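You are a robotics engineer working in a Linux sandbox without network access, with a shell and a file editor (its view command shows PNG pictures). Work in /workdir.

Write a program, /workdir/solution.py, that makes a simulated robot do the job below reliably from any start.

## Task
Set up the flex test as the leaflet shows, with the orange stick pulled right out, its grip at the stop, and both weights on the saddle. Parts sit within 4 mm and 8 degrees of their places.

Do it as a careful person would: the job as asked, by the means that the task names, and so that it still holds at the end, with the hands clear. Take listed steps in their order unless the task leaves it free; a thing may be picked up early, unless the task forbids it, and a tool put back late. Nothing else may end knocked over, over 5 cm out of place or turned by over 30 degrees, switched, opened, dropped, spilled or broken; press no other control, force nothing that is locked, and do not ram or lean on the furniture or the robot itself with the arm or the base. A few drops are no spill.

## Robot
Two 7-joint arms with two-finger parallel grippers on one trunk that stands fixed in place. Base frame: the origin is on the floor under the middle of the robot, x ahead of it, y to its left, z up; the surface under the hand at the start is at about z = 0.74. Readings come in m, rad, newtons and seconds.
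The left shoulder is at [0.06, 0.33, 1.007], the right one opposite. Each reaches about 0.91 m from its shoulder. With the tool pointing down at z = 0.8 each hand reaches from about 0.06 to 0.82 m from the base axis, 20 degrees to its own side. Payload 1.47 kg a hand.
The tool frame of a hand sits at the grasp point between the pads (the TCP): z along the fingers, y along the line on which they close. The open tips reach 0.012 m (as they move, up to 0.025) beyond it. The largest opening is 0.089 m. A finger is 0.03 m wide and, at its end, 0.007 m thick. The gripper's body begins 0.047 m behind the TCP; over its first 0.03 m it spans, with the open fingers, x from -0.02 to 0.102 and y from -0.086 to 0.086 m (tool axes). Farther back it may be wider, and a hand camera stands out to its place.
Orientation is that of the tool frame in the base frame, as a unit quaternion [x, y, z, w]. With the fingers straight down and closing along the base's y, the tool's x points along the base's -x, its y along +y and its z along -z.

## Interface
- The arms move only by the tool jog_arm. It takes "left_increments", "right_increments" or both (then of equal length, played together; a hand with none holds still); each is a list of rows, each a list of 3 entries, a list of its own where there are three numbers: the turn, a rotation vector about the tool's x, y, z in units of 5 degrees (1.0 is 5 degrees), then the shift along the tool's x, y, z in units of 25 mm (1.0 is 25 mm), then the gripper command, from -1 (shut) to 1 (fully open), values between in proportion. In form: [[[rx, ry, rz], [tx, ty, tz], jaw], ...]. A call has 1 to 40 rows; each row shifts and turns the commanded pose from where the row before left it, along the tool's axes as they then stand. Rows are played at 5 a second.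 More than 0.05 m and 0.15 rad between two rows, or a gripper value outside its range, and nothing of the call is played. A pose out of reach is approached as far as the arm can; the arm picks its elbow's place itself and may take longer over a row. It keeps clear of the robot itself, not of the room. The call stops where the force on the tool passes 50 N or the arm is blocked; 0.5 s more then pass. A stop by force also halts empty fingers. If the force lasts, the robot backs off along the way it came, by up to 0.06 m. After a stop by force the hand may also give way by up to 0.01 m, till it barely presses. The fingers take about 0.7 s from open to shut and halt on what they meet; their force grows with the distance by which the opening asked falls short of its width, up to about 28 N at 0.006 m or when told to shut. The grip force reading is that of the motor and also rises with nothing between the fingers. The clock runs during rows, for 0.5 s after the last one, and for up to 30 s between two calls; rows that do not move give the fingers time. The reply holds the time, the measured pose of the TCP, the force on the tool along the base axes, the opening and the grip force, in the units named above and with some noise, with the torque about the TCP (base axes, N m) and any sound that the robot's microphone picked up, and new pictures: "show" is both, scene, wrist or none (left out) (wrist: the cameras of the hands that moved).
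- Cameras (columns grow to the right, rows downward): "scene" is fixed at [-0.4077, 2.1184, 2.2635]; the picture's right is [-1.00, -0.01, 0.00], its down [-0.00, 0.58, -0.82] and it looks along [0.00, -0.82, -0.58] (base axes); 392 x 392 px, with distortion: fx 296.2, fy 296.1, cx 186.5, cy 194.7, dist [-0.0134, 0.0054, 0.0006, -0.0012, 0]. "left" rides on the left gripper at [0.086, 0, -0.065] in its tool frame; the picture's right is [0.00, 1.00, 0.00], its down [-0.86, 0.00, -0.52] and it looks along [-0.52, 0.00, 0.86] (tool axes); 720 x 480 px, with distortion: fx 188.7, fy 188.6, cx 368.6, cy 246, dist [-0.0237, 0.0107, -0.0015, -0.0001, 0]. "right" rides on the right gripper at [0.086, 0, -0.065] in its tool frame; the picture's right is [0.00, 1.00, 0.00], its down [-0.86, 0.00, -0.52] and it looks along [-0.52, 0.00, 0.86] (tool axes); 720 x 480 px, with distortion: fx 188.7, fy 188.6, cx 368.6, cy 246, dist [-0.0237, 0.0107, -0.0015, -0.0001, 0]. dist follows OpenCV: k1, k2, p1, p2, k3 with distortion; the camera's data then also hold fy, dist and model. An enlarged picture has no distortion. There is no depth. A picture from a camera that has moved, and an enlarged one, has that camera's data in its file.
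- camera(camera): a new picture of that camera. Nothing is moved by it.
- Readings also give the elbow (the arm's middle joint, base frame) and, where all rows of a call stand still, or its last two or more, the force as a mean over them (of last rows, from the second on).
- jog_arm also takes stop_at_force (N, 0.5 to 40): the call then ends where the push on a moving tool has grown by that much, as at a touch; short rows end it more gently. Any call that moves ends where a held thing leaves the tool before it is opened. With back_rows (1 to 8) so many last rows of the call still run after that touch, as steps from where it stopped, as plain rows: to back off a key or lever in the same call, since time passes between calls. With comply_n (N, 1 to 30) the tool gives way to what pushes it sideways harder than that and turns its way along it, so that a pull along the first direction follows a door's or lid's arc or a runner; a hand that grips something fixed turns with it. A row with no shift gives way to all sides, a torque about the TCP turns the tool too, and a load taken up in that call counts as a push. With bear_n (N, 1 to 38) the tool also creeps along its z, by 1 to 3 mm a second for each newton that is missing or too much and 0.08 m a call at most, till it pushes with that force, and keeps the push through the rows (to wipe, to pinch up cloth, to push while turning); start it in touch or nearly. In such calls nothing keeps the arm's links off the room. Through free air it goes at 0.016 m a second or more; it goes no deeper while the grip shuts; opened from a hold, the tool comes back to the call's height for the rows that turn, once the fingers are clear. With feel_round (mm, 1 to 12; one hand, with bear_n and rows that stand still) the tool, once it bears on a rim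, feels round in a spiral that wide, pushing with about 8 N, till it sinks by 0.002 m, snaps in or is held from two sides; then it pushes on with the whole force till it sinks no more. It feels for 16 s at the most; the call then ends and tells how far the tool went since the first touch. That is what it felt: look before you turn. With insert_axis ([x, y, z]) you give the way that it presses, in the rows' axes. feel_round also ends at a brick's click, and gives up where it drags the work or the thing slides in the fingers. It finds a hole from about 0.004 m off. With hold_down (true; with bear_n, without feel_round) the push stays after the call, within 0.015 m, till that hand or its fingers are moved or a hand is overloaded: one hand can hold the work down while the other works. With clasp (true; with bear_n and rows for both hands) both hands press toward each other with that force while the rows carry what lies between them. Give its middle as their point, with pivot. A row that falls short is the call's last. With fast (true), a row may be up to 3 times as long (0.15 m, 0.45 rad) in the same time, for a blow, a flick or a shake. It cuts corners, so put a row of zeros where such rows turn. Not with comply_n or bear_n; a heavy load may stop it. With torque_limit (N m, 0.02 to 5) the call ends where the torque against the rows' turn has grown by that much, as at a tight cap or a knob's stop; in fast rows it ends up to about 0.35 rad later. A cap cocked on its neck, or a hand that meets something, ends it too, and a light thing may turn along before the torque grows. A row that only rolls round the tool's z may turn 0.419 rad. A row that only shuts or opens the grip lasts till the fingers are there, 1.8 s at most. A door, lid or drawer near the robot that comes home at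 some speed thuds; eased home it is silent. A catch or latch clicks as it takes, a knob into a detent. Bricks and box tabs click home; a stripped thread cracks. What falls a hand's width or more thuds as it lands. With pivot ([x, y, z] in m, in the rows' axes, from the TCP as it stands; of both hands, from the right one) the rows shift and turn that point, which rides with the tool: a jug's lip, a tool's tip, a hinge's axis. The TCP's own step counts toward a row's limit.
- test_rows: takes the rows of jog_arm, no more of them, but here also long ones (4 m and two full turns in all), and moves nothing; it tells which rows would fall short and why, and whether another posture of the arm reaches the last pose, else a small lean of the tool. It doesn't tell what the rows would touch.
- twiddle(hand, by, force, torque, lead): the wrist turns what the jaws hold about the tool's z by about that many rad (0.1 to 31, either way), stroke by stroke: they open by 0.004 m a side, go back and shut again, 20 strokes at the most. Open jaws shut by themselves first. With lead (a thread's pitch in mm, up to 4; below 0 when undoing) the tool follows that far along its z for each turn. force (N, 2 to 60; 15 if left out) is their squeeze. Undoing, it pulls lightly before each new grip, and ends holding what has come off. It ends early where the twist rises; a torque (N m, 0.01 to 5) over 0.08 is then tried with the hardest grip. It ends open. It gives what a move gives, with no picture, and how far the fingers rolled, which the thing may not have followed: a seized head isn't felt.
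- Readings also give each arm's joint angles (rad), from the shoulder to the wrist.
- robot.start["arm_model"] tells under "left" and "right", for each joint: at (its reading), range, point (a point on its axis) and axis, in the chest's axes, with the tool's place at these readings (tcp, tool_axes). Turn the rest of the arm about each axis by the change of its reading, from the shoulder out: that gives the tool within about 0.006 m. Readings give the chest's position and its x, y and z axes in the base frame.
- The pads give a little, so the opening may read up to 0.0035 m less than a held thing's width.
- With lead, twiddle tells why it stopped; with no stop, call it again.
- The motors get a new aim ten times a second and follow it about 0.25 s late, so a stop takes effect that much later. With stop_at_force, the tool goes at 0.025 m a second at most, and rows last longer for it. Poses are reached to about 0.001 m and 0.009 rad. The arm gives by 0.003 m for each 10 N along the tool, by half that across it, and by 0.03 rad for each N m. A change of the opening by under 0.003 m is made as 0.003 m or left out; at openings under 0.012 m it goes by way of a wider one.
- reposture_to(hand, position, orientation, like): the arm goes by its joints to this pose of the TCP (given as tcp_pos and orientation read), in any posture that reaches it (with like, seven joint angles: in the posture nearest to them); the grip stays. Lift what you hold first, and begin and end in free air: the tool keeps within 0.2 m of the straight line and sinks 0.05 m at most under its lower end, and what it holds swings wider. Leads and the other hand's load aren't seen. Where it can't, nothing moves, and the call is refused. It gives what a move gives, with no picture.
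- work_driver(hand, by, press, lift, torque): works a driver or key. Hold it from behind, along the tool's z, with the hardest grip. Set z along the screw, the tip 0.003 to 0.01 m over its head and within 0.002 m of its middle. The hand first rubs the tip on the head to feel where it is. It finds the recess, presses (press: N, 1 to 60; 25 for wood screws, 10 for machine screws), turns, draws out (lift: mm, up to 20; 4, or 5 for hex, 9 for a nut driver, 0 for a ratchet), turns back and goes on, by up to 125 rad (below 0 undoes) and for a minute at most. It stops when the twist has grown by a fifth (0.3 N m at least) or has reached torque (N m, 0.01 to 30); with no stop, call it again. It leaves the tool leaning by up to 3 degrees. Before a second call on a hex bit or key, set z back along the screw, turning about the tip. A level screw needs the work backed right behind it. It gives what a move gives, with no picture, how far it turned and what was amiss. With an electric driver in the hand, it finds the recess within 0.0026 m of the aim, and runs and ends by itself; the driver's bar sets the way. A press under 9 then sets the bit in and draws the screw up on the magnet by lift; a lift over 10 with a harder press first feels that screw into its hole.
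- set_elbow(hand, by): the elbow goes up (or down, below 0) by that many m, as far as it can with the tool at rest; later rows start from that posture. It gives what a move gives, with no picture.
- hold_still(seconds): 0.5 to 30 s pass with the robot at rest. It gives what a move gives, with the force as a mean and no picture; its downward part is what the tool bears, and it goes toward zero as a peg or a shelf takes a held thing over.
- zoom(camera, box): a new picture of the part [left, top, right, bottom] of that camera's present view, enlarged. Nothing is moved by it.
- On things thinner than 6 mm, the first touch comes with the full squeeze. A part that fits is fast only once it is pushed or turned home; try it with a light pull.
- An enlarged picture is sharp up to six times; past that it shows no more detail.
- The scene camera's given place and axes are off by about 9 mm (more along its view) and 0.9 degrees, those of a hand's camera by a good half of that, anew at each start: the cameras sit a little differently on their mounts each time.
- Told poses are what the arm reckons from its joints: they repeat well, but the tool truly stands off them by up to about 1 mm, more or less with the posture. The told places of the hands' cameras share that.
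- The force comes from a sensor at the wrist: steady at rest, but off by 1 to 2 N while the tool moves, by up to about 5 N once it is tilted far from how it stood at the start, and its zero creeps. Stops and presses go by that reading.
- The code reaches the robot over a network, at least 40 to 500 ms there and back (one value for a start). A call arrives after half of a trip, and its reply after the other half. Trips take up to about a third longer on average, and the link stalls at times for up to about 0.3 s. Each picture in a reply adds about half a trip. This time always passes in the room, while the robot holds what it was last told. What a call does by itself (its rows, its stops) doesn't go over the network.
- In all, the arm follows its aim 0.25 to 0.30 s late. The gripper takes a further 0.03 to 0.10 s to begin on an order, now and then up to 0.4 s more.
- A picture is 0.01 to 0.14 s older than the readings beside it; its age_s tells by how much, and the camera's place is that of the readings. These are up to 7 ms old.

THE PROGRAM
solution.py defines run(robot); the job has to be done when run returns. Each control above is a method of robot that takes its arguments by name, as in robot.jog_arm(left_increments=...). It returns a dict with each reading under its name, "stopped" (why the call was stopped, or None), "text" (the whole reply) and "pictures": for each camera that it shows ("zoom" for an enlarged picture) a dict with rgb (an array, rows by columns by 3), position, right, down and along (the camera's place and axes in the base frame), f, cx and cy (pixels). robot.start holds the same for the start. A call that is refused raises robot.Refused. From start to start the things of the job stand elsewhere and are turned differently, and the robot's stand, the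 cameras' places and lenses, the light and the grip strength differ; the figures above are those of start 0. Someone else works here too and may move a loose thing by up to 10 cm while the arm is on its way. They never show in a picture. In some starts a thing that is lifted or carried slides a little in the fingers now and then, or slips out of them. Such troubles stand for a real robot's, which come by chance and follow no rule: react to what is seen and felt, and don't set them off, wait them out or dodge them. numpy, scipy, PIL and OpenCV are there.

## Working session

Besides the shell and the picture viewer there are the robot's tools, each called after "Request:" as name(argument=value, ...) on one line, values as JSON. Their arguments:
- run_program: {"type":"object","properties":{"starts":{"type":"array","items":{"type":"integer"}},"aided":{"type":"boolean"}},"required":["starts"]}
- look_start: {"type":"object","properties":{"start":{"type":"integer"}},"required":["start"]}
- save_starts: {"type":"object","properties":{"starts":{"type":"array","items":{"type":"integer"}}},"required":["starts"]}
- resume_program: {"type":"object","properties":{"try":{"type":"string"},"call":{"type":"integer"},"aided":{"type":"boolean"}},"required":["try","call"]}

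Start 0 reads:
t: 0.0
left_tcp_pos: [0.3884, 0.0526, 1.0836]
left_orientation: [-0.001, 1.0, 0.0, 0.0]
left_force: [0.0, 0.0, 0.0]
left_ft_torque: [0.0, 0.0, 0.0]
left_gripper_width: 0.0889
left_grip_force: 0.1
left_joint angles: [0.644, -0.164, 0.052, 1.885, 0.009, 1.421, -2.445]
left_elbow: [0.061, 0.326, 1.305]
right_tcp_pos: [0.3276, -0.2145, 1.1383]
right_orientation: [-0.001, 1.0, 0.0, -0.001]
right_force: [0.0, 0.0, 0.0]
right_ft_torque: [0.0, 0.0, 0.0]
right_gripper_width: 0.0889
right_grip_force: 0.1
right_joint angles: [1.115, -0.682, -0.428, 2.066, -0.267, 1.709, -2.403]
right_elbow: [0.0152, -0.472, 1.2641]
chest position: [0.0, -0.0, 1.007]
chest axes: [[1.0, 0.0004, 0.0], [-0.0004, 1.0, 0.0], [0.0, 0.0, 1.0]]
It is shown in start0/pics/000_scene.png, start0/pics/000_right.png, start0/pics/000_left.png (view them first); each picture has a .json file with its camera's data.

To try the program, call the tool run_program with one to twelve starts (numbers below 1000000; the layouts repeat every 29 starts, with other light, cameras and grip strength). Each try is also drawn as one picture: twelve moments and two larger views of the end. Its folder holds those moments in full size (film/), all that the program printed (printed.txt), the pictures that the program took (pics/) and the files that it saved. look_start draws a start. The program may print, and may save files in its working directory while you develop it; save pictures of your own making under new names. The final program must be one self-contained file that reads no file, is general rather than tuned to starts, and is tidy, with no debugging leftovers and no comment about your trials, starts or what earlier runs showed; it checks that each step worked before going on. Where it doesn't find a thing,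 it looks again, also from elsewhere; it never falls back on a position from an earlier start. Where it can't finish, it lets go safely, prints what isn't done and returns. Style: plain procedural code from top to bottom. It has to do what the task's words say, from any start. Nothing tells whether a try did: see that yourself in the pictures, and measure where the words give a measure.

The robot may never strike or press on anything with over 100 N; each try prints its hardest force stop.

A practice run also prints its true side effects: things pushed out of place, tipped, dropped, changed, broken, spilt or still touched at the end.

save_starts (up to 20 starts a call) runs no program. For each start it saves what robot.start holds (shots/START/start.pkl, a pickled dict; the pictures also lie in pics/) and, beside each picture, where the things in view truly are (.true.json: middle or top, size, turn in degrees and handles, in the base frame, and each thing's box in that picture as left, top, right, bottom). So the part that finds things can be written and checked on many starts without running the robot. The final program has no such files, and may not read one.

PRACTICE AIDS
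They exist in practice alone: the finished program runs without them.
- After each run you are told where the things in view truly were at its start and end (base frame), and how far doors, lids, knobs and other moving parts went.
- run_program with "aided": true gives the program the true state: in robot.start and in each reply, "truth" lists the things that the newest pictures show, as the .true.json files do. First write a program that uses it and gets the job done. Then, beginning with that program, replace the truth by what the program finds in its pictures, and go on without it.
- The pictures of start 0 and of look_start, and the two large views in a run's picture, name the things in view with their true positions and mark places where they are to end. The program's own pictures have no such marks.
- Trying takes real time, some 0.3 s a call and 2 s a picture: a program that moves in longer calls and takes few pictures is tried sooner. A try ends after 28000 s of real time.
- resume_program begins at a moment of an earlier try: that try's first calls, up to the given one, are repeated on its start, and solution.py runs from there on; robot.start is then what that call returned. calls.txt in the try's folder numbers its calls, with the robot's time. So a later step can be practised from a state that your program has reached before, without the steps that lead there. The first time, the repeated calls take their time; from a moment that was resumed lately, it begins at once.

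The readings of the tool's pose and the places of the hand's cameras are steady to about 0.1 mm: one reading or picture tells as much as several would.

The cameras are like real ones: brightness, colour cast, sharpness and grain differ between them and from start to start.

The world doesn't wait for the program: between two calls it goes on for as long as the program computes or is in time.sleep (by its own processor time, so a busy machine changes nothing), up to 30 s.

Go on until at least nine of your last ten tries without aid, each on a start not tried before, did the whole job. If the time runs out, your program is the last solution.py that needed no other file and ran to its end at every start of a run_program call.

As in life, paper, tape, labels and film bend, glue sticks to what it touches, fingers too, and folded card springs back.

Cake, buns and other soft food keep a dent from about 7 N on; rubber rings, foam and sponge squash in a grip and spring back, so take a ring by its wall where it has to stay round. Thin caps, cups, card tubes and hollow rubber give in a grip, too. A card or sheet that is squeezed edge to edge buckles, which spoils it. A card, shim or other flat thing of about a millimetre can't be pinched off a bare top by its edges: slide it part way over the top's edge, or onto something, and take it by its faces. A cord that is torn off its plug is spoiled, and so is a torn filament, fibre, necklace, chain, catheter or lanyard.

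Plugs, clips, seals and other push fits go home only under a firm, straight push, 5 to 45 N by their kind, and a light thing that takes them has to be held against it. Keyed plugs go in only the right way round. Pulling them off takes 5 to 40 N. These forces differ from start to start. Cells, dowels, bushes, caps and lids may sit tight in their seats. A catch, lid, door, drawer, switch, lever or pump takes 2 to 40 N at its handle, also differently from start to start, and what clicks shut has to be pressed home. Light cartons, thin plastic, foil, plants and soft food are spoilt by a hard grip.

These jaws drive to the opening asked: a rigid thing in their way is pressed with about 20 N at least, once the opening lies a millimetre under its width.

```bash
cd /workdir; ls -laR . | head -50; cat start0/pics/*.json
```

```text
.:
total 16
drwxr-xr-x  4 agent agent 4096 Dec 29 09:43 .
drwxr-xr-x 22 root  root  4096 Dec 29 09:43 ..
drwxr-xr-x  2 agent agent 4096 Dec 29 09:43 pics
drwxr-xr-x  3 agent agent 4096 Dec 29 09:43 start0

./pics:
total 8
drwxr-xr-x 2 agent agent 4096 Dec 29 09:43 .
drwxr-xr-x 4 agent agent 4096 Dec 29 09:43 ..

./start0:
total 12
drwxr-xr-x 3 agent agent 4096 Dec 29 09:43 .
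drwxr-xr-x 4 agent agent 4096 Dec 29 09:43 ..
drwxr-xr-x 2 agent agent 4096 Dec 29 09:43 pics

./start0/pics:
total 1256
drwxr-xr-x 2 agent agent   4096 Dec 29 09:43 .
drwxr-xr-x 3 agent agent   4096 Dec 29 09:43 ..
-rw-r--r-- 1 agent agent    275 Jan  1  1970 000_left.json
-rw-r--r-- 1 agent agent 507964 Jan  1  1970 000_left.png
-rw-r--r-- 1 agent agent    274 Jan  1  1970 000_right.json
-rw-r--r-- 1 agent agent 522955 Jan  1  1970 000_right.png
-rw-r--r-- 1 agent agent    276 Jan  1  1970 000_scene.json
-rw-r--r-- 1 agent agent 229292 Jan  1  1970 000_scene.png
{"position": [0.3023, 0.0524, 1.1474], "right": [-0.0019, 1.0, 0.0004], "down": [0.8554, 0.0014, 0.5179], "along": [0.5179, 0.0014, -0.8554], "f": 188.7, "cx": 368.6, "cy": 246.0, "fy": 188.6, "dist": [-0.0237, 0.0107, -0.0015, -0.0001, 0], "model": "radial", "age_s": 0.038}{"position": [0.2416, -0.2155, 1.2032], "right": [-0.0009, 1.0, 0.0001], "down": [0.8559, 0.0006, 0.517], "along": [0.517, 0.0006, -0.8559], "f": 188.7, "cx": 368.6, "cy": 246.0, "fy": 188.6, "dist": [-0.0237, 0.0107, -0.0015, -0.0001, 0], "model": "radial", "age_s": 0.037}{"position": [-0.4077, 2.1184, 2.2635], "right": [-1.0, -0.0051, 0.0], "down": [-0.0029, 0.5751, -0.8181], "along": [0.0041, -0.8181, -0.5751], "f": 296.2, "cx": 186.5, "cy": 194.7, "fy": 296.1, "dist": [-0.0134, 0.0054, 0.0006, -0.0012, 0], "model": "radial", "age_s": 0.059}
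```

View /workdir/start0/pics/000_scene.png

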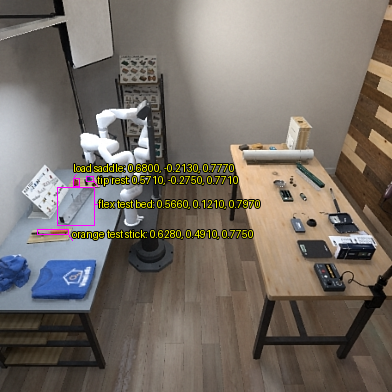

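View /workdir/start0/pics/000_right.png

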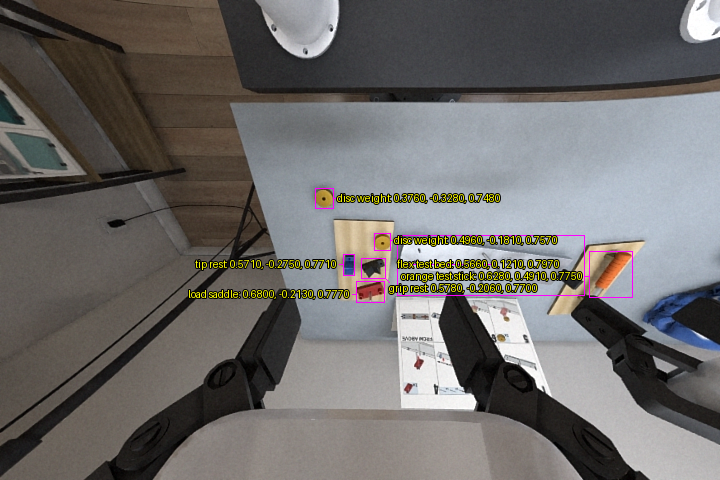

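View /workdir/start0/pics/000_left.png

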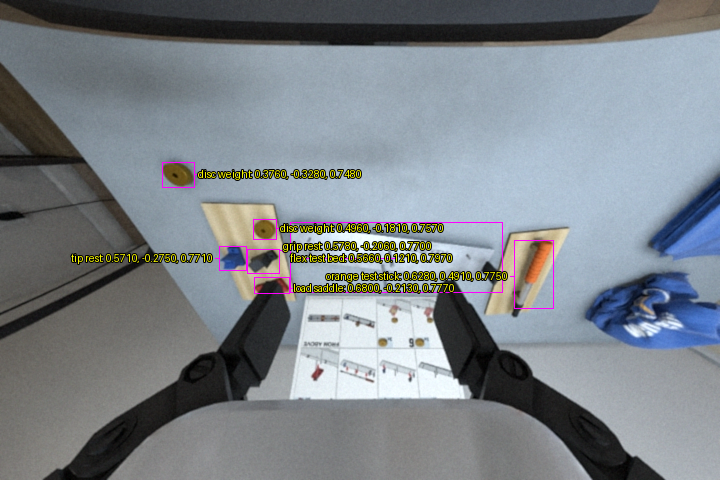

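Request:
save_starts(starts=[0,1,2,3,4,5,6,7,8,9,10,11,12,13,14])

```text
shots/0: start.pkl, pics/000_scene.true.json, pics/000_right.true.json, pics/000_left.true.json
shots/1: start.pkl, pics/000_scene.true.json, pics/000_right.true.json, pics/000_left.true.json
shots/2: start.pkl, pics/000_scene.true.json, pics/000_right.true.json, pics/000_left.true.json
shots/3: start.pkl, pics/000_scene.true.json, pics/000_right.true.json, pics/000_left.true.json
shots/4: start.pkl, pics/000_scene.true.json, pics/000_right.true.json, pics/000_left.true.json
shots/5: start.pkl, pics/000_scene.true.json, pics/000_right.true.json, pics/000_left.true.json
shots/6: start.pkl, pics/000_scene.true.json, pics/000_right.true.json, pics/000_left.true.json
shots/7: start.pkl, pics/000_scene.true.json, pics/000_right.true.json, pics/000_left.true.json
shots/8: start.pkl, pics/000_scene.true.json, pics/000_right.true.json, pics/000_left.true.json
shots/9: start.pkl, pics/000_scene.true.json, pics/000_right.true.json, pics/000_left.true.json
shots/10: start.pkl, pics/000_scene.true.json, pics/000_right.true.json, pics/000_left.true.json
shots/11: start.pkl, pics/000_scene.true.json, pics/000_right.true.json, pics/000_left.true.json
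shots/12: start.pkl, pics/000_scene.true.json, pics/000_right.true.json, pics/000_left.true.json
shots/13: start.pkl, pics/000_scene.true.json, pics/000_right.true.json, pics/000_left.true.json
shots/14: start.pkl, pics/000_scene.true.json, pics/000_right.true.json, pics/000_left.true.json
```

```bash
cd /workdir; nproc; free -g; python3 -c "import cv2,scipy,numpy,sys;print(cv2.__version__,scipy.__version__,numpy.__version__,sys.version)"; pip list 2>/dev/null
```

```text
2
               total        used        free      shared  buff/cache   available
Mem:               3           0           3           0           0           3
Swap:              0           0           0
4.12.0 1.16.1 2.3.5 3.13.15 (main, Aug  5 2026, 12:25:43) [GCC 15.3.0]
```

```bash
cd /workdir; cat shots/0/pics/000_right.true.json; echo; cat shots/0/pics/000_scene.true.json; python3 -c "
import pickle
d=pickle.load(open('shots/0/start.pkl','rb'))
for k,v in d.items():
    if k=='pictures':
        for c,p in v.items(): print(c,{a:(b if a!='rgb' else b.shape) for a,b in p.items()})
    else: print(k,v)
"
```

```text
{"time_s": 0.0, "things": [{"name": "flex test bed", "centre": [0.566, 0.121, 0.797], "size": [0.5, 0.1, 0.114], "yaw": -98.0, "tilt": 0, "foot_top_z": [0.74, 0.854], "box": [397, 235, 584, 295]}, {"name": "orange test stick", "centre": [0.628, 0.491, 0.775], "size": [0.217, 0.024, 0.024], "yaw": 6.0, "tilt": 0, "foot_top_z": [0.763, 0.787], "box": [589, 251, 632, 297]}, {"name": "grip rest", "centre": [0.578, -0.206, 0.77], "size": [0.026, 0.066, 0.042], "yaw": 23.0, "tilt": 0, "foot_top_z": [0.749, 0.791], "box": [361, 258, 385, 278]}, {"name": "tip rest", "centre": [0.571, -0.275, 0.771], "size": [0.026, 0.054, 0.044], "yaw": -92.0, "tilt": 0, "foot_top_z": [0.749, 0.793], "box":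 [343, 254, 354, 275]}, {"name": "load saddle", "centre": [0.68, -0.213, 0.777], "size": [0.044, 0.084, 0.056], "yaw": 20.0, "tilt": 0, "foot_top_z": [0.749, 0.805], "box": [356, 281, 384, 302]}, {"name": "disc weight", "centre": [0.496, -0.181, 0.757], "size": [0.044, 0.044, 0.016], "yaw": 180.0, "tilt": 0, "foot_top_z": [0.749, 0.765], "box": [374, 233, 390, 250]}, {"name": "disc weight", "centre": [0.376, -0.328, 0.748], "size": [0.044, 0.044, 0.016], "yaw": 118.0, "tilt": 0, "foot_top_z": [0.74, 0.756], "box": [315, 188, 333, 208]}]}
{"time_s": 0.0, "things": [{"name": "flex test bed", "centre": [0.566, 0.121, 0.797], "size": [0.5, 0.1, 0.114], "yaw": -98.0, "tilt": 0, "foot_top_z": [0.74, 0.854], "box": [57, 187, 94, 225]}, {"name": "orange test stick", "centre": [0.628, 0.491, 0.775], "size": [0.217, 0.024, 0.024], "yaw": 6.0, "tilt": 0, "foot_top_z": [0.763, 0.787], "box": [37, 229, 68, 234]}, {"name": "grip rest", "centre": [0.578, -0.206, 0.77], "size": [0.026, 0.066, 0.042], "yaw": 23.0, "tilt": 0, "foot_top_z": [0.749, 0.791]}, {"name": "tip rest", "centre": [0.571, -0.275, 0.771], "size": [0.026, 0.054, 0.044], "yaw": -92.0, "tilt": 0, "foot_top_z": [0.749, 0.793], "box": [86, 176, 93, 181]}, {"name": "load saddle", "centre": [0.68, -0.213, 0.777], "size": [0.044, 0.084, 0.056], "yaw": 20.0, "tilt": 0, "foot_top_z": [0.749, 0.805], "box": [73, 178, 79, 186]}, {"name": "disc weight", "centre": [0.496, -0.181, 0.757], "size": [0.044, 0.044, 0.016], "yaw": 180.0, "tilt": 0, "foot_top_z": [0.749, 0.765]}, {"name": "disc weight", "centre": [0.376, -0.328, 0.748], "size": [0.044, 0.044, 0.016], "yaw": 118.0, "tilt": 0, "foot_top_z": [0.74, 0.756]}]}stopped None
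text t: 0.0
left_tcp_pos: [0.3884, 0.0526, 1.0836]
left_orientation: [-0.001, 1.0, 0.0, 0.0]
left_force: [0.0, 0.0, 0.0]
left_ft_torque: [0.0, 0.0, 0.0]
left_gripper_width: 0.0889
left_grip_force: 0.1
left_joint angles: [0.644, -0.164, 0.052, 1.885, 0.009, 1.421, -2.445]
left_elbow: [0.061, 0.326, 1.305]
right_tcp_pos: [0.3276, -0.2145, 1.1383]
right_orientation: [-0.001, 1.0, 0.0, -0.001]
right_force: [0.0, 0.0, 0.0]
right_ft_torque: [0.0, 0.0, 0.0]
right_gripper_width: 0.0889
right_grip_force: 0.1
right_joint angles: [1.115, -0.682, -0.428, 2.066, -0.267, 1.709, -2.403]
right_elbow: [0.0152, -0.472, 1.2641]
chest position: [0.0, -0.0, 1.007]
chest axes: [[1.0, 0.0004, 0.0], [-0.0004, 1.0, 0.0], [0.0, 0.0, 1.0]]
t 0.0
left_tcp_pos [0.3884, 0.0526, 1.0836]
left_orientation [-0.001, 1.0, 0.0, 0.0]
left_force [0.0, 0.0, 0.0]
left_ft_torque [0.0, 0.0, 0.0]
left_gripper_width 0.0889
left_grip_force 0.1
left_joint angles [0.644, -0.164, 0.052, 1.885, 0.009, 1.421, -2.445]
left_elbow [0.061, 0.326, 1.305]
right_tcp_pos [0.3276, -0.2145, 1.1383]
right_orientation [-0.001, 1.0, 0.0, -0.001]
right_force [0.0, 0.0, 0.0]
right_ft_torque [0.0, 0.0, 0.0]
right_gripper_width 0.0889
right_grip_force 0.1
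right_joint angles [1.115, -0.682, -0.428, 2.066, -0.267, 1.709, -2.403]
right_elbow [0.0152, -0.472, 1.2641]
chest position [0.0, -0.0, 1.007]
chest axes [[1.0, 0.0004, 0.0], [-0.0004, 1.0, 0.0], [0.0, 0.0, 1.0]]
scene {'position': array([-0.4077,  2.1184,  2.2635]), 'right': array([-1.    , -0.0051,  0.    ]), 'down': array([-0.0029,  0.5751, -0.8181]), 'along': array([ 0.0041, -0.8181, -0.5751]), 'f': 296.2, 'cx': 186.5, 'cy': 194.7, 'fy': 296.1, 'dist': array([-0.0134,  0.0054,  0.0006, -0.0012,  0.    ]), 'model': 'radial', 'age_s': 0.059, 'rgb': (392, 392, 3)}
right {'position': array([ 0.2416, -0.2155,  1.2032]), 'right': array([-9.e-04,  1.e+00,  1.e-04]), 'down': array([8.559e-01, 6.000e-04, 5.170e-01]), 'along': array([ 5.170e-01,  6.000e-04, -8.559e-01]), 'f': 188.7, 'cx': 368.6, 'cy': 246.0, 'fy': 188.6, 'dist': array([-0.0237,  0.0107, -0.0015, -0.0001,  0.    ]), 'model': 'radial', 'age_s': 0.037, 'rgb': (480, 720, 3)}
left {'position': array([0.3023, 0.0524, 1.1474]), 'right': array([-1.9e-03,  1.0e+00,  4.0e-04]), 'down': array([0.8554, 0.0014, 0.5179]), 'along': array([ 0.5179,  0.0014, -0.8554]), 'f': 188.7, 'cx': 368.6, 'cy': 246.0, 'fy': 188.6, 'dist': array([-0.0237,  0.0107, -0.0015, -0.0001,  0.    ]), 'model': 'radial', 'age_s': 0.038, 'rgb': (480, 720, 3)}
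arm_model {'left': {'at': [0.6442, -0.16458, 0.05166, 1.88461, 0.00873, 1.42157, -2.44556], 'range': [[-3.05433, 3.05433], [-2.02458, 2.05949], [-3.05433, 3.05433], [-0.05236, 3.15905], [-3.05433, 3.05433], [-1.65806, 3.10669], [-3.05433, 3.05433]], 'point': [[0.06, 0.33, 0.0], [0.06, 0.33, 0.0], [0.0216, 0.3588, 0.289], [0.0613, 0.3256, 0.2976], [0.3301, 0.1011, 0.3233], [0.3301, 0.1011, 0.3233], [0.3885, 0.0525, 0.2263]], 'axis': [[0.0, 0.0, -1.0], [0.6005, 0.7996, 0.0], [0.131, -0.0984, -0.9865], [0.6405, 0.7679, 0.0085], [-0.7602, 0.6325, 0.1488], [0.6396, 0.7687, -0.0001], [0.0002, 0.0, 1.0]], 'slides': [False, False, False, False, False, False, False], 'tcp': [0.3885, 0.0525, 0.0765], 'tool_axes': [[-1.0, -0.0021, 0.0002], [-0.0021, 1.0, 0.0], [-0.0002, 0.0, -1.0]]}, 'right': {'at': [1.11596, -0.6826, -0.42708, 2.06595, -0.26651, 1.70868, -2.40349], 'range': [[-3.05433, 3.05433], [-2.02458, 2.05949], [-3.05433, 3.05433], [-0.05236, 3.15905], [-3.05433, 3.05433], [-1.65806, 3.10669], [-3.05433, 3.05433]], 'point': [[0.06, -0.33, 0.0], [0.06, -0.33, 0.0], [-0.0212, -0.496, 0.2273], [0.0146, -0.4723, 0.2575], [0.2716, -0.2657, 0.3783], [0.2716, -0.2657, 0.3783], [0.3277, -0.2145, 0.2812]], 'axis': [[0.0, 0.0, 1.0], [-0.8984, 0.4393, 0.0], [-0.2771, -0.5667, 0.7759], [-0.6764, 0.6886, 0.2613], [0.7321, 0.6674, 0.1365], [-0.6737, 0.739, 0.0004], [-0.001, -0.0004, -1.0]], 'slides': [False, False, False, False, False, False, False], 'tcp': [0.3275, -0.2146, 0.1314], 'tool_axes': [[-1.0, -0.0012, 0.001], [-0.0012, 1.0, -0.0004], [-0.001, -0.0004, -1.0]]}}
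```

Request:
save_starts(starts=[15,16,17,18,19,20,21,22,23,24,25,26,27,28])

```text
shots/15: start.pkl, pics/000_scene.true.json, pics/000_right.true.json, pics/000_left.true.json
shots/16: start.pkl, pics/000_scene.true.json, pics/000_right.true.json, pics/000_left.true.json
shots/17: start.pkl, pics/000_scene.true.json, pics/000_right.true.json, pics/000_left.true.json
shots/18: start.pkl, pics/000_scene.true.json, pics/000_right.true.json, pics/000_left.true.json
shots/19: start.pkl, pics/000_scene.true.json, pics/000_right.true.json, pics/000_left.true.json
shots/20: start.pkl, pics/000_scene.true.json, pics/000_right.true.json, pics/000_left.true.json
shots/21: start.pkl, pics/000_scene.true.json, pics/000_right.true.json, pics/000_left.true.json
shots/22: start.pkl, pics/000_scene.true.json, pics/000_right.true.json, pics/000_left.true.json
shots/23: start.pkl, pics/000_scene.true.json, pics/000_right.true.json, pics/000_left.true.json
shots/24: start.pkl, pics/000_scene.true.json, pics/000_right.true.json, pics/000_left.true.json
shots/25: start.pkl, pics/000_scene.true.json, pics/000_right.true.json, pics/000_left.true.json
shots/26: start.pkl, pics/000_scene.true.json, pics/000_right.true.json, pics/000_left.true.json
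shots/27: start.pkl, pics/000_scene.true.json, pics/000_right.true.json, pics/000_left.true.json
shots/28: start.pkl, pics/000_scene.true.json, pics/000_right.true.json, pics/000_left.true.json
```

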